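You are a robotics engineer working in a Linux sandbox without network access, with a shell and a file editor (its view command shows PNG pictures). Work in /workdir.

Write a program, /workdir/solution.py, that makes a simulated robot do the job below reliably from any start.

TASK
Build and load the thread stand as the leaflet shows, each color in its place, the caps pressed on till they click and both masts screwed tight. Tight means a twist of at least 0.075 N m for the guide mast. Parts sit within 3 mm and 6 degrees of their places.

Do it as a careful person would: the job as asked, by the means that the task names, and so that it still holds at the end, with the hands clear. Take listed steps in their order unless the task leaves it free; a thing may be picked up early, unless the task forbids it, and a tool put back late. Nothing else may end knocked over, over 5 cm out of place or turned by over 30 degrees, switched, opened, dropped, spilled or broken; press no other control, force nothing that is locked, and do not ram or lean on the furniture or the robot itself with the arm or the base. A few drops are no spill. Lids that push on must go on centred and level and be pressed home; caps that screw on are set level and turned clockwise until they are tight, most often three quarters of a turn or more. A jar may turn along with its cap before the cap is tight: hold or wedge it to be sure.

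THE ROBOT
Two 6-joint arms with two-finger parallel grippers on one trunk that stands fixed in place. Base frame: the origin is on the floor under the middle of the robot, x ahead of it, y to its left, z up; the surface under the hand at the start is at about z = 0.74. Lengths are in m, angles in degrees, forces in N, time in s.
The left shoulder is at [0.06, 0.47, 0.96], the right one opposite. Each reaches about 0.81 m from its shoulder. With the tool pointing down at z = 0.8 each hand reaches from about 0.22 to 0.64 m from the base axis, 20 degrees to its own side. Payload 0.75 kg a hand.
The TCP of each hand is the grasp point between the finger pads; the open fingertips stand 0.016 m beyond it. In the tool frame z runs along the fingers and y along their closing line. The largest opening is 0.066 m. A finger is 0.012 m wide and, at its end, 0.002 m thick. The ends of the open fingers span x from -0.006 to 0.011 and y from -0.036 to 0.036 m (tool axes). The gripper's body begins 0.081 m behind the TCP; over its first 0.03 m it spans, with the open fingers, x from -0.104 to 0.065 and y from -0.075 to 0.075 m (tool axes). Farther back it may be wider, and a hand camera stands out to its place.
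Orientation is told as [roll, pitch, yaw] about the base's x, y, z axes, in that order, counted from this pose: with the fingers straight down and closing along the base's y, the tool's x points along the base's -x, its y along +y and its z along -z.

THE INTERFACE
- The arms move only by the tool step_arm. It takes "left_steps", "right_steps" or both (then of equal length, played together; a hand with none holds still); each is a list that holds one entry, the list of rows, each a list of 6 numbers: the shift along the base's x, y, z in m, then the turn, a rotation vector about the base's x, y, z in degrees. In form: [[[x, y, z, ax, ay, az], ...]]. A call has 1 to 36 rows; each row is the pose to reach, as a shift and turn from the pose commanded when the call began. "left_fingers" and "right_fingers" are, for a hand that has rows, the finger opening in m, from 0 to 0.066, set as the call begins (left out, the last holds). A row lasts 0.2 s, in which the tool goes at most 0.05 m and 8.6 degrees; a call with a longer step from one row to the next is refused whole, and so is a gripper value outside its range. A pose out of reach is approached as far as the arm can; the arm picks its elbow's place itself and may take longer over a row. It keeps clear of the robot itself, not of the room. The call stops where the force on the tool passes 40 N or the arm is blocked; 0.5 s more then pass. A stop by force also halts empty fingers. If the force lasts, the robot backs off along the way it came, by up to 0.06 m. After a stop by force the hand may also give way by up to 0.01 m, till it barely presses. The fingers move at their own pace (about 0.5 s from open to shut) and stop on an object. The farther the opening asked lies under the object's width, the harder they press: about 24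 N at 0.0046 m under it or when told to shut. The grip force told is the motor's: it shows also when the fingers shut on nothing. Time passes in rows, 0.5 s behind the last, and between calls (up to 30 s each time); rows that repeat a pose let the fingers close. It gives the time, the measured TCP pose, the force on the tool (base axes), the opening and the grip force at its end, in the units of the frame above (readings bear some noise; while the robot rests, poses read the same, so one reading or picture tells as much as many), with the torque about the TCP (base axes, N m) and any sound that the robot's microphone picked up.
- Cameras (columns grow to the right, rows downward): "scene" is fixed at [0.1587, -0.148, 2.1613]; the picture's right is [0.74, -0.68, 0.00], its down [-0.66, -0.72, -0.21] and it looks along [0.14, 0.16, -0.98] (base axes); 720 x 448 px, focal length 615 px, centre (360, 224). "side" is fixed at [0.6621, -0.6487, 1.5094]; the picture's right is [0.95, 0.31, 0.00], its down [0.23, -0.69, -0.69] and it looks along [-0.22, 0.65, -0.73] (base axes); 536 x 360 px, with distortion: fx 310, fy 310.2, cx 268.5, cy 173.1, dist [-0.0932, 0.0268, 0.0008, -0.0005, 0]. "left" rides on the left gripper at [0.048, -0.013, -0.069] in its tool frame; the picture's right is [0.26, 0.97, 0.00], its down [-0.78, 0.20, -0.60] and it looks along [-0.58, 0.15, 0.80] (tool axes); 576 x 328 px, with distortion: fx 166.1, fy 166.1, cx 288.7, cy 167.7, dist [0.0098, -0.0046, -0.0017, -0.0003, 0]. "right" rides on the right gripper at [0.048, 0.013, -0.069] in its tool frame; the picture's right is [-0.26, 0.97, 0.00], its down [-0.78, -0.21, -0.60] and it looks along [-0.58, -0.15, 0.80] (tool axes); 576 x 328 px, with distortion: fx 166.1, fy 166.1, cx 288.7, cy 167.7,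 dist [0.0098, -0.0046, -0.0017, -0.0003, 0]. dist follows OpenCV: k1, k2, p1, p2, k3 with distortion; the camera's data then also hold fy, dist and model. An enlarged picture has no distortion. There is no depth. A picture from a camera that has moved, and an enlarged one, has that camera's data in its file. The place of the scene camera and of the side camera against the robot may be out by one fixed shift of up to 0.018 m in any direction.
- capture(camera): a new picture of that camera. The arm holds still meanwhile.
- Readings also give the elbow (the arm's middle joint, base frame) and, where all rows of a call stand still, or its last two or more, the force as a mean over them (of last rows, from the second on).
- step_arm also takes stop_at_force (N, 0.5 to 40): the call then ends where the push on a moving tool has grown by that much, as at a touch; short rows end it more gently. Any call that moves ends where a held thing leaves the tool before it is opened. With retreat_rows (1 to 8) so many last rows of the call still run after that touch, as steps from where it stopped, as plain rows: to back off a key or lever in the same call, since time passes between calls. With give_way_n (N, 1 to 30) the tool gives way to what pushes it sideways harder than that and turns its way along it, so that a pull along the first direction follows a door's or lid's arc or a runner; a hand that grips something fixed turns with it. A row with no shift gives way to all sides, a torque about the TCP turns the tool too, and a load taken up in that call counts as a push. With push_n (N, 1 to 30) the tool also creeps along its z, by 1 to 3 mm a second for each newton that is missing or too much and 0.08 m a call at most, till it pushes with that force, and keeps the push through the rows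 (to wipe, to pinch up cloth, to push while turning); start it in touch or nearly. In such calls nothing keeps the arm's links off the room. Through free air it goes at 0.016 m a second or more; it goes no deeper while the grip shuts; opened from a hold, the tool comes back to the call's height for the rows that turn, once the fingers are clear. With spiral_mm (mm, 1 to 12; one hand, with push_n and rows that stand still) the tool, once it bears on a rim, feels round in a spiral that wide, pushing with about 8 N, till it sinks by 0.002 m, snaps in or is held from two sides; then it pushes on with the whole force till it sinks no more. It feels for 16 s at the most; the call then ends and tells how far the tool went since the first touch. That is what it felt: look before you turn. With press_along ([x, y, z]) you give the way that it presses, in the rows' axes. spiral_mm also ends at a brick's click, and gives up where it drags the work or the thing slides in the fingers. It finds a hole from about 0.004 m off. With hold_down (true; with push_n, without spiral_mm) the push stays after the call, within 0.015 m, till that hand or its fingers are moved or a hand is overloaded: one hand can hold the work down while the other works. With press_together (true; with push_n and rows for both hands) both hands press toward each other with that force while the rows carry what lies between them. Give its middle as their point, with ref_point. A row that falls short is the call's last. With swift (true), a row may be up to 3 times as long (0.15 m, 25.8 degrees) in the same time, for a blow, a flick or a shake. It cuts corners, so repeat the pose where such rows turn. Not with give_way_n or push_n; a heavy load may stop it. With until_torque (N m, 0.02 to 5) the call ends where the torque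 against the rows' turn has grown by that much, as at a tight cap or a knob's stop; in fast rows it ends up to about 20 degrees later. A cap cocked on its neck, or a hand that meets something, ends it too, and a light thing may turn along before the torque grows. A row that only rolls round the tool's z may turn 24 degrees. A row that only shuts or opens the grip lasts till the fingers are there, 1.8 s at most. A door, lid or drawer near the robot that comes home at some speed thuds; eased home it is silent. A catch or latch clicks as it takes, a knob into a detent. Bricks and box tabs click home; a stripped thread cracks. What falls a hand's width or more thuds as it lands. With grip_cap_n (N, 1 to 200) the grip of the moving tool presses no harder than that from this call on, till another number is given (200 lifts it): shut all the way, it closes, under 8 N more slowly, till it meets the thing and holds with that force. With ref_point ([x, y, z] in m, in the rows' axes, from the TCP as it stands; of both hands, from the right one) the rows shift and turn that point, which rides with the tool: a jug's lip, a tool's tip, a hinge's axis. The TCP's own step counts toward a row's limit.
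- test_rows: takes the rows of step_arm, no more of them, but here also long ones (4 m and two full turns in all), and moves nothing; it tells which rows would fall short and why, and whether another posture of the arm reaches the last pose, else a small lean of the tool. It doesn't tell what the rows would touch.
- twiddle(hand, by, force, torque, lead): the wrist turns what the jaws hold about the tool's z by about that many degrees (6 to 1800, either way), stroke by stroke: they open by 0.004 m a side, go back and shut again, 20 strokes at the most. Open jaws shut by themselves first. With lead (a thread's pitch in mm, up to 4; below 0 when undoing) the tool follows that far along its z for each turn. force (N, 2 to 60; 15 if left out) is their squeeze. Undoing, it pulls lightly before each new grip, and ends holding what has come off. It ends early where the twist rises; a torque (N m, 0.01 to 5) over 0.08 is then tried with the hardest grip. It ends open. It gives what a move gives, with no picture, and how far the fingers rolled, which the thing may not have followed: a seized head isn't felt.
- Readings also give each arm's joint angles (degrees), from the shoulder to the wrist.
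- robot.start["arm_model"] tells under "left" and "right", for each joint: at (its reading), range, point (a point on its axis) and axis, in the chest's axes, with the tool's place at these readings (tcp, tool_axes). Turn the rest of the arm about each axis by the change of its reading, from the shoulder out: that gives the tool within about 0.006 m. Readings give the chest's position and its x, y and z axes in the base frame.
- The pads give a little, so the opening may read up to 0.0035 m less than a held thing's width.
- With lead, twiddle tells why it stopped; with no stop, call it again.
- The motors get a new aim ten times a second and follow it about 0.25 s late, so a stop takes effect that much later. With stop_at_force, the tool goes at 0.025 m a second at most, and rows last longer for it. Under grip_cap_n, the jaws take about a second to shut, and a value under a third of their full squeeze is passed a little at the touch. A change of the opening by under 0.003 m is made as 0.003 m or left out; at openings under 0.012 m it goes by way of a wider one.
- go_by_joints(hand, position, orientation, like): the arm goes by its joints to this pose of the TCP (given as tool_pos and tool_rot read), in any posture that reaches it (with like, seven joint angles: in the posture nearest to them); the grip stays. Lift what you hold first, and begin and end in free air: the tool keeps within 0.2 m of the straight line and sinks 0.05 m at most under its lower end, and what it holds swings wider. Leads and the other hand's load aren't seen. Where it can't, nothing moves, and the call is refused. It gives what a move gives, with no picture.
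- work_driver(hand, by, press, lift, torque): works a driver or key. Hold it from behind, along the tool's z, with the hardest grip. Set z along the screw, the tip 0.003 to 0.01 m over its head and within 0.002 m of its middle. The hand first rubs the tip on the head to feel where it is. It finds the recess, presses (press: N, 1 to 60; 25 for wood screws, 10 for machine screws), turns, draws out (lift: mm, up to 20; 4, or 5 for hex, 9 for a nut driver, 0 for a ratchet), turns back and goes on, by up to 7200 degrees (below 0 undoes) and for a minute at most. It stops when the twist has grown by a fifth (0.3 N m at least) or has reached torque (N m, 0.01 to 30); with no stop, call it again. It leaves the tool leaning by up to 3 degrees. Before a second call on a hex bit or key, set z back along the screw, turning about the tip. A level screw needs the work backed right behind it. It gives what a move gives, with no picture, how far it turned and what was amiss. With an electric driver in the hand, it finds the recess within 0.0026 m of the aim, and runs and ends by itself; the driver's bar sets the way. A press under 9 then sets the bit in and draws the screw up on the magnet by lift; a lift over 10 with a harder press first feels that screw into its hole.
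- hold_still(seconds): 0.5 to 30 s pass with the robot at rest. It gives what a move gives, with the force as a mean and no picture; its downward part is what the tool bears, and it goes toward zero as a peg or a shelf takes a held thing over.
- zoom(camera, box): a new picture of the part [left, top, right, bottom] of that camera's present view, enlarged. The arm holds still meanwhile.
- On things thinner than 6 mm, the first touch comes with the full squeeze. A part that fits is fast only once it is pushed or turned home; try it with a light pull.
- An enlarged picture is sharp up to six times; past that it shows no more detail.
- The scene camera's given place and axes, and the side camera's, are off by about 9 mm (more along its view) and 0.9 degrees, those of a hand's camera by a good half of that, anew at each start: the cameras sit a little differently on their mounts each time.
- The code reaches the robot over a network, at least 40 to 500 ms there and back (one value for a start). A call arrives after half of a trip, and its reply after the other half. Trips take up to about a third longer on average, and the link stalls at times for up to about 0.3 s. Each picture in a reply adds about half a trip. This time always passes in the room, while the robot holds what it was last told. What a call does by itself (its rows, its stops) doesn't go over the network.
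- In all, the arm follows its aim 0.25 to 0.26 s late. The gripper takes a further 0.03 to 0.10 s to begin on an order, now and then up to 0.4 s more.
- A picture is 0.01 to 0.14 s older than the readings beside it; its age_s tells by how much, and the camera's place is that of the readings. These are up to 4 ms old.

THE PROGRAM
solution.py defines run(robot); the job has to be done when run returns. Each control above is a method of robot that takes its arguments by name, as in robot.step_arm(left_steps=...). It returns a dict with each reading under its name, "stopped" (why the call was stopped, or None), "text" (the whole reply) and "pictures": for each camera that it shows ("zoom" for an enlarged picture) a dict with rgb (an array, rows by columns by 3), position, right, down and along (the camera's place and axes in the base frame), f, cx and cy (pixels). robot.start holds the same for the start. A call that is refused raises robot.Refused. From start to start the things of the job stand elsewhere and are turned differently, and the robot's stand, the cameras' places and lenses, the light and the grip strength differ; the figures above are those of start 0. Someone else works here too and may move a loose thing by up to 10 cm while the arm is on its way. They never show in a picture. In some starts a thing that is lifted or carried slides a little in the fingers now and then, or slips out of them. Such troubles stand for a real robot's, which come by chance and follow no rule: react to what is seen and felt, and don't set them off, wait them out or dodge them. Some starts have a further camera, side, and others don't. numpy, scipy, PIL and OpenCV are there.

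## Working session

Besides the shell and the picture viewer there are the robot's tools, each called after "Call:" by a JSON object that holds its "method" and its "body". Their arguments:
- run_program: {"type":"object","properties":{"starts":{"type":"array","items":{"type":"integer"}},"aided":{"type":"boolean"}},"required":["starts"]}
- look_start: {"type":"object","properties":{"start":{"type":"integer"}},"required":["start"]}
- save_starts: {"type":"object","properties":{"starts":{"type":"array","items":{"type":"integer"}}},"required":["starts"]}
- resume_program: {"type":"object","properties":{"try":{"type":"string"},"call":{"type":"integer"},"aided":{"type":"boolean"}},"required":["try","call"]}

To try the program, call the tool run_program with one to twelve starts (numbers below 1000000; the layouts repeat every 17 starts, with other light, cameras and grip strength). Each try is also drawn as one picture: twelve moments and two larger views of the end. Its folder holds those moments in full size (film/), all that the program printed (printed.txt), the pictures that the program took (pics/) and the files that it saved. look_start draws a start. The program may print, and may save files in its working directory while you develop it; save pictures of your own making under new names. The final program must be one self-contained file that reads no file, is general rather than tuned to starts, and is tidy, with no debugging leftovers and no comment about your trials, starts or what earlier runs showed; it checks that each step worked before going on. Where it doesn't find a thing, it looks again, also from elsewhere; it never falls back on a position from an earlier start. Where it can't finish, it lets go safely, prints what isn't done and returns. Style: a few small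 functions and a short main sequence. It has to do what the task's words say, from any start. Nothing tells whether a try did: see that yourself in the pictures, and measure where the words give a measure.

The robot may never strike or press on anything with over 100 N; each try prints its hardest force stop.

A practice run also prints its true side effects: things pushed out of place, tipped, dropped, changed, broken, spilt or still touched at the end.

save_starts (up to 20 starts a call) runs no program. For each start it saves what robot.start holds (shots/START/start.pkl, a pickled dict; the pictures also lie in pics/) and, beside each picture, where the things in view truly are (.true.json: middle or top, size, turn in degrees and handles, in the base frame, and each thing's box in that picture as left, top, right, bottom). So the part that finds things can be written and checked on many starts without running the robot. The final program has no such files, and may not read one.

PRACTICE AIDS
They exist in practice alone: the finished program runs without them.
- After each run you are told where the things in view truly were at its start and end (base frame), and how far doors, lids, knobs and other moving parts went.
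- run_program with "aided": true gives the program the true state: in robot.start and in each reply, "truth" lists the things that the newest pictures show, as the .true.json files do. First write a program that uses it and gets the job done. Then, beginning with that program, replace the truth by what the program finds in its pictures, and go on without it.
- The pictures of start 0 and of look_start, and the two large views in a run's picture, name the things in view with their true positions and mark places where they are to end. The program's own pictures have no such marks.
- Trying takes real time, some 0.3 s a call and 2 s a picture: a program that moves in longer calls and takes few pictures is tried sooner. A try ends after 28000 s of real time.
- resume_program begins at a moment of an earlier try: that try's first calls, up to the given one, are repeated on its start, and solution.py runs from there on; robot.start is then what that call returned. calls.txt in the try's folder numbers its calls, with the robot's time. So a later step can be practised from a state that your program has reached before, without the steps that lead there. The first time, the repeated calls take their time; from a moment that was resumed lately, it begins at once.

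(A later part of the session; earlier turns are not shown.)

```bash
cd /workdir && cat src/75_handle* src/77_fasten* src/80_job*
```

```text
# ---------------------------------------------------------------- taking and putting

WIGGLE = [(2 + 0.3 * n, 0.2 * MM * n * np.cos(1.4 * n), 0.2 * MM * n * np.sin(1.4 * n)) for n in range(10)]


def holds(rig, hand, thing):
    return 0.6 < (rig.world.width[hand] / MM + 1.3) / GRIPS[thing.kind][1] < 1.35


def grasp(rig, hand, thing):
    """Shuts the fingers on the thing, which squares it between them."""
    world = rig.world
    rig.fingers(hand, 0)
    trace('grip', thing, '%.1f' % (world.width[hand] / MM))  # DEV
    if not holds(rig, hand, thing):
        rig.fingers(hand, GRIPS[thing.kind][2] * MM)
        raise Failed(f'the fingers missed the {thing}')
    thing.home = world.own(thing), thing.carrier
    world.hand_over(thing, hand)
    tool, free = world.tool(hand), 2 if thing.kind in ROUND else 1
    world.loosen(thing, world.doubt(thing, np.r_[0.5 * MM, 4 * MM, 0.5 * MM, 8 * DEG, 0.7 * DEG, 8 * DEG], put(tool, PAD), tool))
    point = put(inv(world.own(thing)), PAD) * (np.arange(3) >= free)
    world.insist(lambda x: np.r_[put(world.own(thing, x), point)[1], world.own(thing, x)[1, free:3]], [thing],
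                 [0.3 * MM] + [1 * DEG] * (3 - free))


def take(rig, thing, hold):
    """Comes down on the thing, looking as it goes, and grips it."""
    world, hand = rig.world, hold.hand
    relative = inv(world.pose(thing)) @ hold.tools[0]
    above = points_of(world, thing)[:, 2].max() + 25 * MM - hold.tools[0][2, 3]
    reach(rig, hand, hold.tools[0], max(HOVER, above), GRIPS[thing.kind][2] * MM)
    for height in (15 * MM, 0):
        if look(rig, hand, [thing])[0] is False:
            raise Failed(f'the {thing} is not where it was')
        T = world.pose(thing) @ relative
        glide(rig, hand, raised(T, max(height, TABLE + 0.5 * MM - put(T, world.hand_shape(hand).points)[:, 2].min())))
    trace('at', fmt(untwist(inv(world.pose(thing) @ relative) @ world.tool(hand))[:3] / MM))  # DEV
    grasp(rig, hand, thing)
    thing.fitting = hold.fitting


def offset(world, thing, site):
    """Where the thing is against its seat."""
    return world.pose(thing)[:3, 3] - site.pose(world)[:3, 3]


def gap(world, thing, site):
    """How high the thing is over its seat; the guide, at its higher end."""
    return offset(world, thing, site)[2] + (thing.kind == 'guide') * abs(world.pose(thing)[2, 1]) * MAST_STUDS[0][1] * MM


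def sits(world, thing, site):
    return thing.carrier is site.host and norm(offset(world, thing, site)[:2]) < 3 * MM and gap(world, thing, site) < 2.5 * MM


def sight(rig, hand, thing, site, pushed=False):
    """Looks at the whole base, then closely at the thing, its site and what is there; tells if they are where they should be."""
    world, host = rig.world, site.host
    if not host:
        return look(rig, hand, [thing], pushed=pushed)[0] is not False
    base = host.carrier or host
    if thing.kind == 'guide':
        return any([all(look(rig, camera, [base, *world.all('mast'), thing], pushed=pushed)[::3]) for camera in (hand, 'scene')])
    stack = [host] + [t for t in world.things if t.carrier is host and t.done] if host.carrier else []
    around = site.pose(world, site.depth)[:3, 3] + 30 * MM * np.r_[np.eye(3)[:2], -np.eye(3)]
    *below, found = (look(rig, hand, [base]) +
                     look(rig, hand, [base, *stack, thing], np.vstack([points_of(world, thing), around]), still=base, pushed=pushed))
    return found is not False and (any(below) or False not in below)


def press(rig, hand, thing, centred, pushes, done):
    """Presses the held thing straight down, push after push, till done(); each is a force and a shift from the tool pose centred.

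    Each joint is bent as far as that force would bend it, and what drifts all the same is taken back.
    """
    world, bias, held = rig.world, 0, rig.world.own(thing)[:3, 3]
    for force, *shift in takewhile(lambda _: not done(), pushes):
        q = world.joints(hand, frame([*shift, world.pose(thing)[2, 3] - put(centred, held)[2]]) @ centred, world.q[hand])
        slopes = jacobian(lambda q: put(forward(hand, q), held), q)[1]
        bias += 0.6 * (q - world.q[hand])
        rig.drive(hand, [q + bias - force * slopes[2] / STIFFNESS], touching=True, pace=0.2)
        trace('press', '%.1f' % force, rig.sounds, fmt((world.pose(thing)[:3, 3] - put(centred, held)) / MM), fmt(rig.reading[hand + '_ft_force']))  # DEV


def lower(rig, thing, hold, site):
    """Carries the thing to its site and lets it down into it; anew, and then a little aside, if it comes to stand on the rim."""
    world, hand = rig.world, hold.hand
    turned = inv(site.pose(world, site.short)) @ hold.tools[-1] @ world.own(thing)
    aim = lambda height, aside=np.zeros(3): frame(aside) @ site.pose(world, height) @ turned @ inv(world.own(thing))
    reach(rig, hand, aim(site.depth), HOVER - 5 * MM)
    if not sight(rig, hand, thing, site):
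        raise Failed(f'the {thing} or its place is not where it was')
    inside = lambda: gap(world, thing, site) < max(site.depth - 4 * MM, site.short + 2 * MM)
    for aside in np.outer([0, 0, 1.5, -1.5, 3, -3], about(2, yaw_of(aim(0)))[:, 0] * MM):
        for height in (10 * MM, 7 * MM, 4 * MM):
            glide(rig, hand, aim(site.depth + height, aside))
            sight(rig, hand, thing, site)
            trace('over', fmt(offset(world, thing, site) / MM))  # DEV
            if norm((offset(world, thing, site) - aside)[:2]) < (1.5 * MM if site.host else 5 * MM):
                break
        glide(rig, hand, aim(max(site.depth - 8 * MM, site.short - 2 * MM), aside), touching=True, pace=0.2)
        trace('read', fmt(offset(world, thing, site) / MM), fmt(rig.reading[hand + '_ft_force']))  # DEV
        stuck = bool(site.host) and not inside()
        if stuck:
            press(rig, hand, thing, aim(site.depth, aside), WIGGLE, inside)
            world.loosen(thing, swung(world, thing, 3 * DEG))
        sight(rig, hand, thing, site, pushed=stuck)
        trace('seen', fmt(offset(world, thing, site) / MM), 'entry %.0f' % (site.depth / MM))  # DEV
        if inside():
            break
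        glide(rig, hand, aim(site.depth + 20 * MM))
    else:
        raise Failed(f'the {thing} does not go in')
    if gap(world, thing, site) > site.short + 1.5 * MM:
        glide(rig, hand, aim(site.short - 2 * MM, aside), touching=True, pace=0.2)
        trace('down', fmt(offset(world, thing, site) / MM), fmt(rig.reading[hand + '_ft_force']))  # DEV


def let_go(rig, hand, thing, site):
    """Opens the fingers, draws back and sees that the thing sits in its site."""
    world = rig.world
    world.hand_over(thing, site.host)
    rig.fingers(hand, GRIPS[thing.kind][2] * MM)
    if site.host:
        world.reset(thing, frame(np.r_[site.xy, 0] * MM + site.seat * UP, about(2, yaw_of(thing.pose))), site.host)
    world.loosen(thing, world.doubt(thing, spread(0.3, 0.4, 1 if 'pin' in thing.kind else 0.4) if site.host else spread(1.5, 1, 1)))
    rise(rig, hand, 30 * MM)
    seen = sight(rig, hand, thing, site)
    trace('left', thing, fmt(offset(world, thing, site) / MM), 'tilt', fmt(world.pose(thing)[:2, 2] / DEG))  # DEV
    if not seen or (site.host and not sits(world, thing, site)):
        raise Failed(f'the {thing} does not sit in its place')



# ---------------------------------------------------------------- pressing and screwing

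TIGHT, TURNS, SWING = 0.1, 5, 70 * DEG


def swing_round(rig, hand, mast, goal, **options):
    """Swings the tool round the mast toward this heading from the arm's bearing; gives the angle that it managed."""
    world, things = rig.world, obstacles(rig.world, mast)
    axis, start, path = frame(world.pose(mast)[:3, 3]), world.tool(hand), [world.q[hand]]
    room = lambda q: min(1, joint_room(q) / (4 * DEG),
                         clearance(arm_points(world, hand, q, world.hand_shape(hand).points), things) / (8 * MM))
    angle = (bearing(hand, axis[:3, 3]) + goal - yaw_of(start) + np.pi) % (2 * np.pi) - np.pi
    steps = 1 + int(abs(angle) / (7.5 * DEG))
    for share in np.arange(1, steps + 1) / steps:
        q = world.joints(hand, axis @ frame(R=about(2, share * angle)) @ inv(axis) @ start, path[-1])
        if room(q) < room(path[-1]) or abs(q - path[-1]).max() > 25 * DEG:
            break
        path.append(q)
    rig.drive(hand, path, **options)
    return abs(angle) * (len(path) - 1) / steps


def regrip(rig, hand, mast, site, tilt, heading, shut=True):
    """Lets go of the mast, swings to the heading, centres the fingers on it and shuts them."""
    world, (height, _, opening) = rig.world, GRIPS['mast']
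    rig.fingers(hand, opening * MM)
    swing_round(rig, hand, mast, heading)
    world.loosen(mast, world.doubt(mast, spread(0.1, 0.5, 0.3)))
    world.loosen(site.host, world.doubt(site.host, spread(1.5, 0, 0, 0.5), world.pose(mast)[:3, 3]))
    if not look(rig, hand, [site.host, mast], points_of(world, mast), 25 * MM)[1]:
        raise Failed('the mast is not on its stud')
    glide(rig, hand, frame(site.pose(world)[:3, 3]) @ grip_pose([0, 0, height], leaning(yaw_of(world.tool(hand)), tilt)))
    if shut:
        rig.fingers(hand, 0)
        if not holds(rig, hand, mast):
            raise Failed('the fingers missed the mast')


def twists(rig, hand, mast, site, tilt, shut):
    """The twists that the wrist feels on a short way clockwise round the mast."""
    regrip(rig, hand, mast, site, tilt, 20 * DEG, shut)
    for heading in np.arange(13, -16, -7) * DEG:
        swing_round(rig, hand, mast, heading, touching=shut)
        yield rig.reading[hand + '_torque'][2]


def screw(rig, hand, mast, site):
    """Turns the mast down its thread, and on till the fingers slip on it at a twist that is felt to be enough."""
    world = rig.world
    world.hand_over(mast, site.host)
    tilt = np.arccos(-world.tool(hand)[2, 2])
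    turned = swing_round(rig, hand, mast, -SWING, touching=True)
    for _ in range(40):
        regrip(rig, hand, mast, site, tilt, SWING)
        turned += swing_round(rig, hand, mast, -SWING, touching=True)
        trace('stroke', '%.0f' % (turned / DEG), 'gap', fmt(offset(world, mast, site) / MM), 'base', fmt(world.pose(site.host)[:2, 3] / MM))  # DEV
        if turned > TURNS * 2 * np.pi:
            gripping, free = [list(twists(rig, hand, mast, site, tilt, shut)) for shut in (True, False)]
            trace('twists', gripping, free, rig.reading['clock'])  # DEV
            if max(gripping) - np.mean(free) > TIGHT:
                return
    raise Failed('the mast does not get tight')


def click_on(rig, hand, cap, site):
    """Presses the cap harder and harder till it clicks."""
    world = rig.world
    press(rig, hand, cap, frame(-offset(world, cap, site) * [1, 1, 0]) @ world.tool(hand), product(np.arange(4, 32, 1.5), [0], [0]),
          lambda: 'snap' in rig.sounds or norm(rig.reading[hand + '_ft_force']) > 36)
    rig.drive(hand, [world.q[hand]])
    world.hand_over(cap, site.host)
    if 'snap' not in rig.sounds:
        raise Failed('the cap does not click')



# ---------------------------------------------------------------- the job

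def fell_into_place(rig, thing, site):
    """Whether a dropped thing went into its site, or back to where it came from; if not, it is lost."""
    world, last = rig.world, rig.world.pose(thing)
    for pose, carrier in ((inv(world.pose(site.host)) @ site.pose(world), site.host), thing.home):
        if carrier and norm((world.pose(carrier) @ pose - last)[:2, 3]) < 0.08:
            world.reset(thing, pose, carrier)
            world.loosen(thing, world.doubt(thing, spread(0.5, 3, 1.5)))
            if visit(rig, thing):
                return True
    world.reset(thing, last)
    world.lose(thing)
    return False


def recover(rig, thing, site):
    """Opens the empty hands and finds out where things are."""
    world, opening = rig.world, GRIPS[thing.kind][2] * MM
    if thing.carrier in SIDE and rig.fingers(thing.carrier, 0) < 3 * MM and fell_into_place(rig, thing, site):
        return
    for hand in SIDE:
        if thing.carrier != hand and world.width[hand] < opening - 3 * MM:
            rig.fingers(hand, opening)
    survey(rig)
    locate(rig, thing.carrier if thing.carrier in world.all('block') else world.all('base')[0])
    if thing.carrier not in SIDE:
        locate(rig, thing)


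def advance(rig, thing, site, fasten):
    """Takes the thing up, or puts it in its site or at a stop on the way there. Tells whether it is done."""
    world = rig.world
    if site.host and sits(world, thing, site) and not fasten:
        return True
    engaged = fasten and thing.carrier is site.host and norm(offset(world, thing, site)[:2]) < 3 * MM
    hold, goal = Planner(world, thing).next_leg(site, engaged)
    trace('== leg', thing, hold.hand, 'cost %.1f' % hold.cost, 'goal' if goal is site else 'stop', 'held' if thing.carrier in SIDE else '', 't%.0f' % rig.reading['clock'])  # DEV
    if thing.carrier in SIDE:
        lower(rig, thing, hold, goal)
    else:
        take(rig, thing, hold)
        if not engaged:
            rise(rig, hold.hand, 35 * MM)
            look(rig, hold.hand, [thing])
            return False
    if fasten and goal is site:
        fasten(rig, hold.hand, thing, site)
    let_go(rig, hold.hand, thing, goal)
    return goal is site


def bring(rig, thing, site, fasten=None):
    """Gets the thing into its site, and tries again in another way after a mishap."""
    rig.sounds, mishaps, lately = '', 0, False
    for _ in range(20):
        try:
            if lately:
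                recover(rig, thing, site)
            lately = False
            if advance(rig, thing, site, fasten):
                return
        except Failed as trouble:
            thing.failures += [rig.world.tool(hand) for hand in SIDE]
            mishaps, lately = mishaps + 1, True
            if mishaps > 6:
                raise
            print(f'Trying again, as {trouble}.')
    raise Failed(f'the {thing} does not get to its place')


def clear_way(rig, guide, site):
    """Lays the guide down elsewhere if the masts would bar the way to it."""
    world, every = rig.world, grips('guide', False)
    masts = [(Shape(Lathe([(15, 0), (15, 180)])), Site(site.host, xy, 0, BASE_TOP).pose(world)) for xy in MAST_STUDS]
    now, later = Planner(world, guide), Planner(world, guide, masts)
    if not later.easiest(every, world.pose(guide)):
        starts, ends = now.easiest(every, world.pose(guide), count=16), later.fitting(every, site, 8)
        legs = list(later.detours(starts, ends, later.stops(site, False), np.inf))
        if legs:
            bring(rig, guide, min(legs, key=lambda leg: leg[0])[2])


def prepare(rig):
    """Finds all things, learns the arms' errors and tells the colours."""
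    world = rig.world
    for kind, sought in SOUGHT.items():
        for _ in range(sought.count):
            world.add(kind, frame([0.5, 0, -9]))
    survey(rig)
    search(rig, world.all('base')[0])
    for hand in ('right', 'left'):
        calibrate(rig, hand)
    for thing in world.things:
        if thing.kind in ('base', 'block', 'mast') or (world.is_lost(thing) and thing.kind != 'leaflet'):
            locate(rig, thing)
    world.add('rests', world.pose(world.all('guide')[0]))
    for kind, holes in BLOCK_HOLES.items():
        for xy in holes:
            pin = world.add(kind, frame(np.r_[xy, 6] * MM), world.all('block')[0])
            world.loosen(pin, world.doubt(pin, spread(1, 0.5, 2)))
    for kind in HUES:
        tell_colours(rig, kind)


def fill(rig, kind, sites, colours=None, fasten=None):
    """Brings a thing of the kind to each site, beginning with the site that is farthest from where they lie."""
    world, placed = rig.world, {}
    middle = np.mean([world.pose(t)[:2, 3] for t in world.all(kind)], 0)
    for i in np.argsort([-norm(site.pose(world)[:2, 3] - middle) for site in sites]):
        choice = [t for t in world.all(kind) if not t.done and (not colours or t.colour == colours[i])]
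        placed[i] = min(choice, key=lambda t: norm(offset(world, t, sites[i])))
        bring(rig, placed[i], sites[i], fasten)
        placed[i].done = True
    return [placed[i] for i in range(len(sites))]


def build(rig):
    base = rig.world.all('base')[0]
    pins = fill(rig, 'cone pin', [Site(base, xy, BASE_TOP, PIN_FOOT) for xy in CONE_HOLES])
    fill(rig, 'seat', [Site(pin, (0, 0), 90, 13) for pin in pins])
    fill(rig, 'cone', [Site(pin, (0, 0), 90, 17) for pin in pins], ('red', 'yellow', 'blue'))
    pins = fill(rig, 'spool pin', [Site(base, xy, BASE_TOP, PIN_FOOT) for xy in SPOOL_HOLES])
    fill(rig, 'reel', [Site(pin, (0, 0), 76, 13) for pin in pins], ('green', 'pink'))
    fill(rig, 'cap', [Site(pin, (0, 0), 76, 65, 3) for pin in pins], fasten=click_on)
    fill(rig, 'bobbin', [Site(base, BOBBIN_STUD, 39.5, BASE_TOP, 8)])
    checkpoint(rig, 'masts')  # DEV
    top = Site(base, (35, 0), 195, 181)
    clear_way(rig, rig.world.all('guide')[0], top)
    fill(rig, 'mast', [Site(base, xy, 35, BASE_TOP, 5) for xy in MAST_STUDS], fasten=screw)
    checkpoint(rig, 'guide')  # DEV
    fill(rig, 'guide', [top])


def set_down(rig, thing):
    """Puts a held thing down at the nearest free stop."""
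    planner, here = Planner(rig.world, thing), Site(None, rig.world.pose(thing)[:2, 3] / MM, 0, 0)
    for stop in chain(planner.stops(here, False), planner.stops(here, True)):
        for hold in planner.fitting(planner.starts(), stop):
            lower(rig, thing, hold, stop)
            return let_go(rig, hold.hand, thing, stop)


def withdraw(rig):
    """Empties the hands and draws them back."""
    for thing in rig.world.things:
        if thing.carrier in SIDE:
            with suppress(Failed):
                set_down(rig, thing)
    for hand in SIDE:
        with suppress(Failed):
            park(rig, hand)


def run(robot):
    rig = Rig(robot)
    try:
        prepare(rig)
        build(rig)
    except Failed as trouble:
        undone = [str(t) for t in rig.world.things if t.kind in GRIPS and not t.done]
        print(f'Giving up, as {trouble}. Not in place: {", ".join(undone)}.')
    withdraw(rig)
```

```bash
cd /workdir && cat src/60_robot* src/65_motion* src/70_plan*
```

```text
# ---------------------------------------------------------------- driving the robot

PLAY = np.array([0.17, 1.1, 0.4, 0.2, 0.25, 0.2]) * DEG   # friction holds a joint this far either side of its rest
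STIFFNESS = np.array([43, 265, 227, 10, 60, 10])          # N m per radian
SAG = np.array([0, -1.2, -0.35, 0, -0.1, 0]) * DEG        # the mean of command minus reading


class Rig:
    """The robot together with the estimate of its world."""

    def __init__(self, robot):
        self.robot, start = robot, robot.start
        self.lens = {name: start['pictures'][name] for name in ('scene', 'left', 'right')}
        self.world = World(camera_pose(self.lens['scene']))
        self.slack, self.sounds = {hand: np.zeros(6) for hand in SIDE}, ''
        self.take(start)
        for hand in SIDE:
            self.world.mount[hand] = inv(forward(hand, self.world.q[hand])) @ camera_pose(self.lens[hand])

    def take(self, reply):
        """Takes in the readings of a reply."""
        self.reading = reply
        self.sounds += str(reply.get('heard', ''))
        for hand, side in SIDE.items():
            R = Rotation.from_euler('xyz', reply[hand + '_tool_rot'], degrees=True).as_matrix() @ DOWN
            coarse = np.delete(reply[hand + '_joint angles'], 2) * DEG * [-side, 1, 1, -side, 1, -side]
            self.world.moved(hand, polish(hand, frame(reply[hand + '_tool_pos'], R), coarse))
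            self.world.width[hand] = reply[hand + '_width']
        return reply

    def call(self, tool, **arguments):
        try:
            return self.take(getattr(self.robot, tool)(**arguments))
        except self.robot.Refused as refusal:
            raise Failed(f'{tool} was refused: {refusal}')

    def drive(self, hand, path, width=None, pace=1.0, touching=False, **options):
        """Moves through joint readings, with the commands led by what friction will hold back."""
        world, commands = self.world, []
        at, slack = world.q[hand], self.slack[hand]
        before = at + SAG + slack
        for q in path:
            lead = np.where(abs(q - at) > 0.01 * DEG, np.sign(q - at) * PLAY, np.clip(slack, -PLAY, PLAY))
            first, last = at + SAG + slack, q + SAG + lead
            if abs(lead - slack).max() > 0.3 * DEG and abs(q - at).max() < 6 * DEG:
                commands += list(np.linspace(first, at + SAG + lead, 1 + row_count(hand, first, at + SAG + lead, 1))[1:])
                first = commands[-1]
            commands += list(np.linspace(first, last, 1 + row_count(hand, first, last, pace))[1:])
            at, slack = q, lead
        commands.append(commands[-1])
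        if width is not None:
            options[hand + '_fingers'] = float(width)
        for i in range(0, len(commands), 36):
            rows = [row(forward(hand, before), forward(hand, c)) for c in commands[i:i + 36]]
            reply = self.call('step_arm', **{hand + '_steps': [rows]}, **options)
            before = commands[i:i + 36][-1]
            lag = before - SAG - world.q[hand]
            trace('drive', hand, lag, at - world.q[hand], reply)  # DEV
            if reply['stopped'] or ('out of reach' in reply['text'] and abs(lag).max() > 4 * DEG):
                self.slack[hand] = -SAG
                raise Failed(f"the {hand} hand was stopped: {reply['stopped'] or 'out of reach'}")
        self.slack[hand] = lag if touching else slack + 0.4 * (lag - slack)
        return reply

    def swing(self, hand, q):
        """Takes the wrist through lying straight: by the joints, which is safer, or else in rows."""
        side, T = SIDE[hand], forward(hand, q + SAG)
        try:
            reply = self.call('go_by_joints', hand=hand, position=T[:3, 3].tolist(),
                              orientation=Rotation.from_matrix(T[:3, :3] @ DOWN).as_euler('xyz', degrees=True).tolist(),
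                              like=np.insert(q / DEG * [-side, 1, 1, -side, 1, -side], 2, 0).tolist())
        except Failed as e:
            trace('refused', fmt(self.world.q[hand] / DEG), fmt(q / DEG), e)  # DEV
            reply = self.drive(hand, [q])
        self.slack[hand] = q - self.world.q[hand]
        trace('swung', hand, fmt(self.slack[hand] / DEG))  # DEV
        if reply['stopped']:
            raise Failed(f'the {hand} wrist could not be turned over')

    def fingers(self, hand, width):
        """Sets the opening and gives the one that is reached."""
        if self.call('step_arm', **{hand + '_steps': [[[0.0] * 6] * 3], hand + '_fingers': float(width)})['stopped']:
            raise Failed(f'the {hand} fingers were stopped')
        return self.world.width[hand]

    def picture(self, camera, points=None, margin=0.0):
        """An enlarged picture around points of the world, or the whole view."""
        lens, world = self.lens[camera], self.world
        size = np.array(lens['rgb'].shape[1::-1])
        middle, half = size / 2, size / 2
        if points is not None:
            seen = put(inv(world.camera(camera)), points)
            depth = np.maximum(seen[:, 2:], 0.02)
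            uv = np.array([lens['cx'], lens['cy']]) + lens['f'] * seen[:, :2] / depth
            low = np.clip((uv - lens['f'] * margin / depth).min(0), 0, size)
            high = np.clip((uv + lens['f'] * margin / depth).max(0), 0, size)
            half = size / 2 * np.clip(((high - low) / size).max(), 1 / 6, 1)
            middle = np.clip((low + high) / 2, half, size - half)
        corners = [int(round(v)) for v in np.r_[middle - half, middle + half]]
        return view_of(camera, self.robot.zoom(camera=camera, box=corners)['pictures']['zoom'])


def polish(hand, T, q):
    """The joints near q that give the pose T as read, which is finer than the angles as read."""
    scale = np.r_[[1 / (0.05 * MM)] * 3, [1 / (0.03 * DEG)] * 3]
    for _ in range(2):
        off, J = jacobian(lambda q: scale * untwist(inv(T) @ forward(hand, q)), q)
        q = q - np.linalg.solve(J.T @ J + np.eye(6) / DEG ** 2, J.T @ off)
    return q


def row(origin, T):
    turned = Rotation.from_matrix(T[:3, :3] @ origin[:3, :3].T).as_rotvec(degrees=True)
    return [float(v) for v in np.r_[T[:3, 3] - origin[:3, 3], turned]]


def row_count(hand, a, b, pace):
    poses = [forward(hand, q) for q in np.linspace(a, b, 7)]
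    steps = np.array([untwist(inv(p) @ n) for p, n in zip(poses, poses[1:])]) * 6
    most = max(norm(steps[:, :3], axis=1).max() / 0.045, norm(steps[:, 3:], axis=1).max() / (8 * DEG),
               abs(b - a).max() / (14 * DEG))
    return int(most / pace) + 1



# ---------------------------------------------------------------- moving without touching anything

PLATFORM = Shape(box(-400, 185, -620, 620, 760, 855),
                 *[Lathe([(120, 850), (85, 950), (85, 1050)], at=(60, 470 * side, 0)) for side in SIDE.values()])
HOVER = 45 * MM


def parked(hand):
    return np.array([-90 * SIDE[hand], -35, 130, 0, 85, 0]) * DEG


def obstacles(world, skip=None, others=()):
    """Shape, middle and inverse pose of all that stands about, and of other shapes in their poses."""
    found = [(t.shape, world.pose(t)) for t in world.things if t.carrier not in SIDE and t is not skip]
    return [(shape, put(pose, shape.middle), inv(pose)) for shape, pose in [*found, *others, (PLATFORM, np.eye(4))]]


def arm_points(world, hand, q, body):
    """Points of the forearm and of the body that the tool carries."""
    elbow, wrist, tool = links(hand, q, world.x[world.arm[hand]])
    axis = np.linspace(wrist, (wrist + elbow) / 2, 8)
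    return np.vstack([put(tool, body), *(axis + 0.035 * way for way in np.r_[np.eye(3), -np.eye(3)])])


def clearance(points, things):
    """How far the points stay from the table and the things, up to 4 cm."""
    least, low, high = min(0.04, points[:, 2].min() - TABLE + 2 * MM), points.min(0), points.max(0)
    for shape, middle, back in things:
        if least > 0 and norm(middle - np.clip(middle, low, high)) < shape.radius + least:
            local = put(back, points)
            near = (abs(local - shape.middle) < shape.half + least).all(1)
            if near.any():
                least = min(least, shape.distance(local[near]).min())
    return least


def line(world, hand, q, T, step=10 * MM):
    """Joint readings along the straight way from the readings q to the tool pose T."""
    start = forward(hand, q, world.x[world.arm[hand]])
    way, path = untwist(inv(start) @ T), [q]
    count = int(max(norm(way[:3]) / step, norm(way[3:]) / (3 * DEG))) + 1
    for i in range(count):
        path.append(world.joints(hand, start @ twist(way * (i + 1) / count), path[-1]))
    return path[1:]


def glide(rig, hand, T, **options):
    return rig.drive(hand, line(rig.world, hand, rig.world.q[hand], T), **options)


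def rise(rig, hand, height, **options):
    return glide(rig, hand, raised(rig.world.tool(hand), height), **options)


def lifted(world, hand, q, top):
    """Joint readings on a way up to the height top: straight as far as the joints allow, else by the shoulder alone."""
    path, tool = [q], lambda q: forward(hand, q, world.x[world.arm[hand]])
    for step in np.diff([*np.arange(tool(q)[2, 3], top - 1 * MM, 0.02), top]):
        last = path[-1]
        q = world.joints(hand, raised(tool(last), step), last)
        straight = joint_room(q) > min(0, joint_room(last)) and abs(q - last).max() < 10 * DEG
        path.append(q if straight else last - [0, step / 0.6, 0, 0, 0, 0])
    return path


def corners_between(a, b):
    """The corners of a way from the joint readings a to b on which the wrist, if it has to turn over, does so alone."""
    if a[4] * b[4] >= 0:
        return [a, b]
    straight, bend = a + (b - a) * a[4] / (a[4] - b[4]), np.eye(6)[4] * np.sign(a[4]) * 11 * DEG
    return [a, straight + bend, straight - bend, b]


def travel(rig, hand, goal, width=None):
    """Goes to the joint readings goal, over the top of whatever stands in the way."""
    world, routes = rig.world, []
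    things, ends = obstacles(world), (world.q[hand], goal)
    body = np.vstack([world.hand_shape(hand).points] +
                     [put(world.own(t), t.shape.points) for t in world.things if t.carrier == hand])
    for top in np.arange(min(forward(hand, q, world.x[world.arm[hand]])[2, 3] for q in ends), 1.25, 0.03):
        out, back = [lifted(world, hand, q, top) for q in ends]
        corners = corners_between(out[-1], back[-1])
        across = np.vstack([np.linspace(a, b, 2 + int(abs(b - a).max() / (3 * DEG))) for a, b in zip(corners, corners[1:])])
        routes.append((min(clearance(arm_points(world, hand, q, body), things) for q in across), out, corners, back))
        if routes[-1][0] > 0.03:
            break
    least, out, corners, back = max(routes, key=lambda route: route[0])
    if least < 0.01:
        raise Failed(f'there is no free way for the {hand} hand')
    if len(corners) > 2:
        rig.drive(hand, out + corners[1:2])
        rig.swing(hand, corners[2])
        out = []
    rig.drive(hand, out + back[::-1], width)


def park(rig, hand):
    if abs(rig.world.q[hand] - parked(hand)).max() > 10 * DEG:
        travel(rig, hand, parked(hand))


def reach(rig, hand, T, height, width=None):
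    """Brings the hand to a height over the tool pose T, with the other one out of the way."""
    park(rig, OTHER[hand])
    travel(rig, hand, lifted(rig.world, hand, rig.world.joints(hand, T), T[2, 3] + height)[-1], width)


# ---------------------------------------------------------------- choosing hands, grips and stops

PAD = np.array([4, 0, 9]) * MM
# For each kind: the height at which it is best gripped, its width there, and the opening that passes over it, in mm.
GRIPS = {'cone pin': (54, 8, 24), 'spool pin': (48, 8, 24), 'seat': (21, 20.5, 38), 'cone': (48, 35, 54),
         'reel': (36, 31.5, 50), 'cap': (12, 17, 32), 'bobbin': (10, 20.8, 36), 'mast': (105, 14, 32), 'guide': (7.5, 22, 36)}

# A way to hold a thing: its cost so far, its further cost at the goal, the tool's pose in the thing's frame before
# and after the closing fingers have squared the thing, and the tool's poses in the room for taking and putting it.
Hold = namedtuple('Hold', 'cost fitting hand grip squared tools')


class Site:
    """Where a thing goes: at xy of the host, or of the room, down from the height entry to seat, in mm.

    It is let go the height short over its seat.
    """

    def __init__(self, host, xy, entry, seat, short=0, resting=np.eye(4)):
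        self.host, self.xy, self.resting = host, xy, resting
        self.seat, self.depth, self.short = seat * MM, (entry - seat) * MM, short * MM

    def pose(self, world, height=0.0):
        """The pose of a thing that is at this height over its seat."""
        host = world.pose(self.host)
        point = put(host, np.r_[np.multiply(self.xy, MM), self.seat + height])
        return frame(point, about(2, yaw_of(host))) @ self.resting


def grip_pose(point, R, depth=0):
    """The tool's pose in the frame of a thing that it holds at this point."""
    return frame(np.array(point) * MM, R) @ frame(-PAD - depth * MM * UP)


def fits_in_hand(kind, grip):
    points = put(inv(grip), SHAPES[kind].points)
    return (min(solid.distance(points).min() for solid in PALM) > 3 * MM and
            finger_shape((GRIPS[kind][1] + 4) * MM).distance(points).min() > 0)


@lru_cache(None)
def grips(kind, lying):
    """All the holds for a thing of this kind."""
    shape, height = SHAPES[kind], GRIPS[kind][0]
    if kind == 'guide':
        found = [(abs(roll) / 10 + abs(skew) / 3, (s / 60) ** 2, [0, s, height], leaning(90 * DEG, tilt * DEG), 1,
                  about(1, roll * DEG) @ about(2, skew * DEG))
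                 for s in (0, -35, -65, -115, -132) for tilt in (0, 15, 30, 40, 47, 53)
                 for roll in (0, 10, -10, 20, -20, 28, -28) for skew in (0, 7, -7, 14, -14, 20, -20)]
    elif lying:
        found = [(abs(share - 0.4) * 3 + depth / 3 + abs(skew) / 4, np.inf,
                  [0, 0, share * shape.middle[2] * 2 / MM], leaning(0, tilt * DEG), depth, about(0, skew * DEG))
                 for share in (0.25, 0.4, 0.55, 0.7) for tilt in (-75, -60, -52, -45, 65, 75, 90, 105, 120, 130, 138)
                 for depth in ((3.5, 6.5, 9) if 'pin' in kind else (0, 3.5)) for skew in (0, 25, -25)]
    else:
        found = [(0, ((tilt - 25) / 15 if kind == 'mast' else (tilt - 35) / 35) ** 2, [0, 0, height], leaning(0, tilt * DEG), 0, np.eye(3))
                 for tilt in (0, 8, 15, 25, 35, 43, 50, 57, 65, 75)]
    return [Hold(cost, fitting, hand, grip_pose(point, slant @ R, depth), grip_pose(point, R, depth), ())
            for cost, fitting, point, R, depth, slant in found
            if fits_in_hand(kind, grip_pose(point, R, depth)) for hand in SIDE]


@lru_cache(None)
def spins(count):
    return np.array([frame(R=about(2, a)) for a in np.arange(count) * 2 * np.pi / count])


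def strains(world, hand, tools, height):
    """How awkward each tool pose is for the arm that comes down to it from this height."""
    low = world.joints(hand, tools)
    high = world.joints(hand, raised(tools, height), low)
    room = np.minimum(joint_room(low), joint_room(high)) * (low[:, 4] * high[:, 4] > 0)
    return np.where(room > 0, (8 * DEG / (room + 2 * DEG)) ** 2 + 0.15 * (low[:, 3] ** 2 + low[:, 5] ** 2), np.inf)


class Planner:
    """Finds the holds with which a thing can be taken and put."""

    def __init__(self, world, thing, to_come=()):
        self.world, self.thing, self.things = world, thing, obstacles(world, thing, others=to_come)
        self.body = hand_shape(GRIPS[thing.kind][2] * MM).points
        self.corners = self.body[ConvexHull(self.body).vertices]
        self.turns = spins(48 if thing.kind in ROUND else 2)

    def crowding(self, hand, T, height):
        """How tight the way down to the tool pose is."""
        points = arm_points(self.world, hand, self.world.joints(hand, T), self.body)
        if clearance(points, self.things) < 1.5 * MM:
            return np.inf
        gap = min(clearance(points + z * UP, self.things) for z in (10 * MM, height / 2, height))
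        return (8 * MM / gap) ** 2 if gap > 2.5 * MM else np.inf

    def easiest(self, holds, pose, height=HOVER, count=1):
        """The cheapest of the holds for coming down from a height to the thing's pose, or to one that looks the same."""
        poses, queue, found = pose @ self.turns, [], {}
        for hand in {hold.hand for hold in holds}:
            own = [n for n, hold in enumerate(holds) if hold.hand == hand]
            tools = (poses @ np.array([holds[n].grip for n in own])[:, None]).reshape(-1, 4, 4)
            costs = np.repeat([holds[n].cost for n in own], len(poses)) + 8 * tools[:, 2, 1] ** 2
            costs += strains(self.world, hand, tools, height)
            costs += sum(3 * (norm(tools - tool, axis=(1, 2)) < 0.6) for tool in self.thing.failures)
            costs[(tools[:, 2, :3] @ self.corners.T).min(1) + tools[:, 2, 3] < TABLE - 0.5 * MM] = np.inf
            queue += [(costs[i], own[i // len(poses)], i % len(poses), False) for i in np.flatnonzero(costs < 40)]
        heapq.heapify(queue)
        while queue and len(found) < count and queue[0][0] < 40:
            cost, n, i, checked = heapq.heappop(queue)
            hold = holds[n]
            if checked:
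                found.setdefault(n, hold._replace(cost=cost, grip=hold.squared, tools=(*hold.tools, poses[i] @ hold.grip)))
            elif n not in found:
                heapq.heappush(queue, (cost + self.crowding(hold.hand, poses[i] @ hold.grip, height), n, i, True))
        return list(found.values())

    def fitting(self, holds, site, count=1):
        holds = [hold._replace(cost=hold.cost + hold.fitting) for hold in holds]
        return self.easiest(holds, site.pose(self.world, site.short), site.depth + HOVER, count)

    def stops(self, site, lying):
        """Free sites where the thing may rest for a while, the nearest to its goal first."""
        world, kind, table = self.world, self.thing.kind, self.world.table_points()
        if 'pin' in kind and not lying:
            found = [Site(world.all('base')[0], xy, BASE_TOP, PIN_FOOT) for xy in CONE_HOLES + SPOOL_HOLES]
        else:
            ways = [np.eye(4)] if kind in ROUND else spins(24)[:12]
            if lying:
                ways = [raised(pose, -TABLE) for pose in resting(kind, True)[1::12]]
            found = [Site(None, p[:2] / MM, TABLE / MM, TABLE / MM, 0, way) for way in ways for p in table
                     if p[0] < 0.62 and abs(p[1]) < 0.5]
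        for stop in sorted(found, key=lambda s: norm((s.pose(world) - site.pose(world))[:2, 3])):
            points = put(stop.pose(world), self.thing.shape.points) + stop.depth * UP
            if (norm(points[::20, None, :2] - table[:, :2], axis=2).min(1).max() < 0.04 and
                    all(clearance(points + z * UP, self.things) > 25 * MM for z in (0.026, 0.06))):
                yield stop

    def detours(self, starts, ends, stops, best):
        """Legs to stops where one of the holds ends can take over, till none can be much cheaper than the best."""
        for n, stop in enumerate(islice(stops, 150 if starts and ends else 0)):
            if best < starts[0].cost + ends[0].cost + 4 + n / 30:
                break
            pose, height = stop.pose(self.world), stop.depth + HOVER
            for onward in self.easiest(ends, pose, height):
                for hold in self.easiest(starts, pose, height):
                    best = min(best, hold.cost + onward.cost + 2)
                    yield hold.cost + onward.cost + 2, hold, stop

    def starts(self):
        """The hold in which the thing is, or the best ones to take it with."""
        thing, pose, grip = self.thing, self.world.pose(self.thing), inv(self.world.own(self.thing))
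        if thing.carrier in SIDE:
            return [Hold(0, thing.fitting, thing.carrier, grip, grip, ())]
        return self.easiest(grips(thing.kind, not is_standing(pose)), pose, count=16)

    def next_leg(self, site, direct=False):
        """A hold and the site to take the thing to with it: the goal, or a stop from which other holds get there."""
        kind, pose, starts = self.thing.kind, self.world.pose(self.thing), self.starts()
        legs = [(hold.cost, hold, site) for hold in self.fitting(starts, site)]
        best = legs[0][0] if legs else np.inf
        if best > 7 and not direct:
            legs += self.detours(starts, self.fitting(grips(kind, False), site, 8), self.stops(site, False), best)
        if not legs and kind in ROUND and (not is_standing(pose) or self.thing.carrier in SIDE):
            raising = [hold for hold in grips(kind, True) if hold.grip[2, 2] < -0.1]
            legs += self.detours(starts, raising, self.stops(site, True), best)
        TR['why'] = len(starts)  # DEV
        if not legs:
            raise Failed(f'no hand can bring the {self.thing} to its place')
        return min(legs, key=lambda leg: leg[0])[1:]
```

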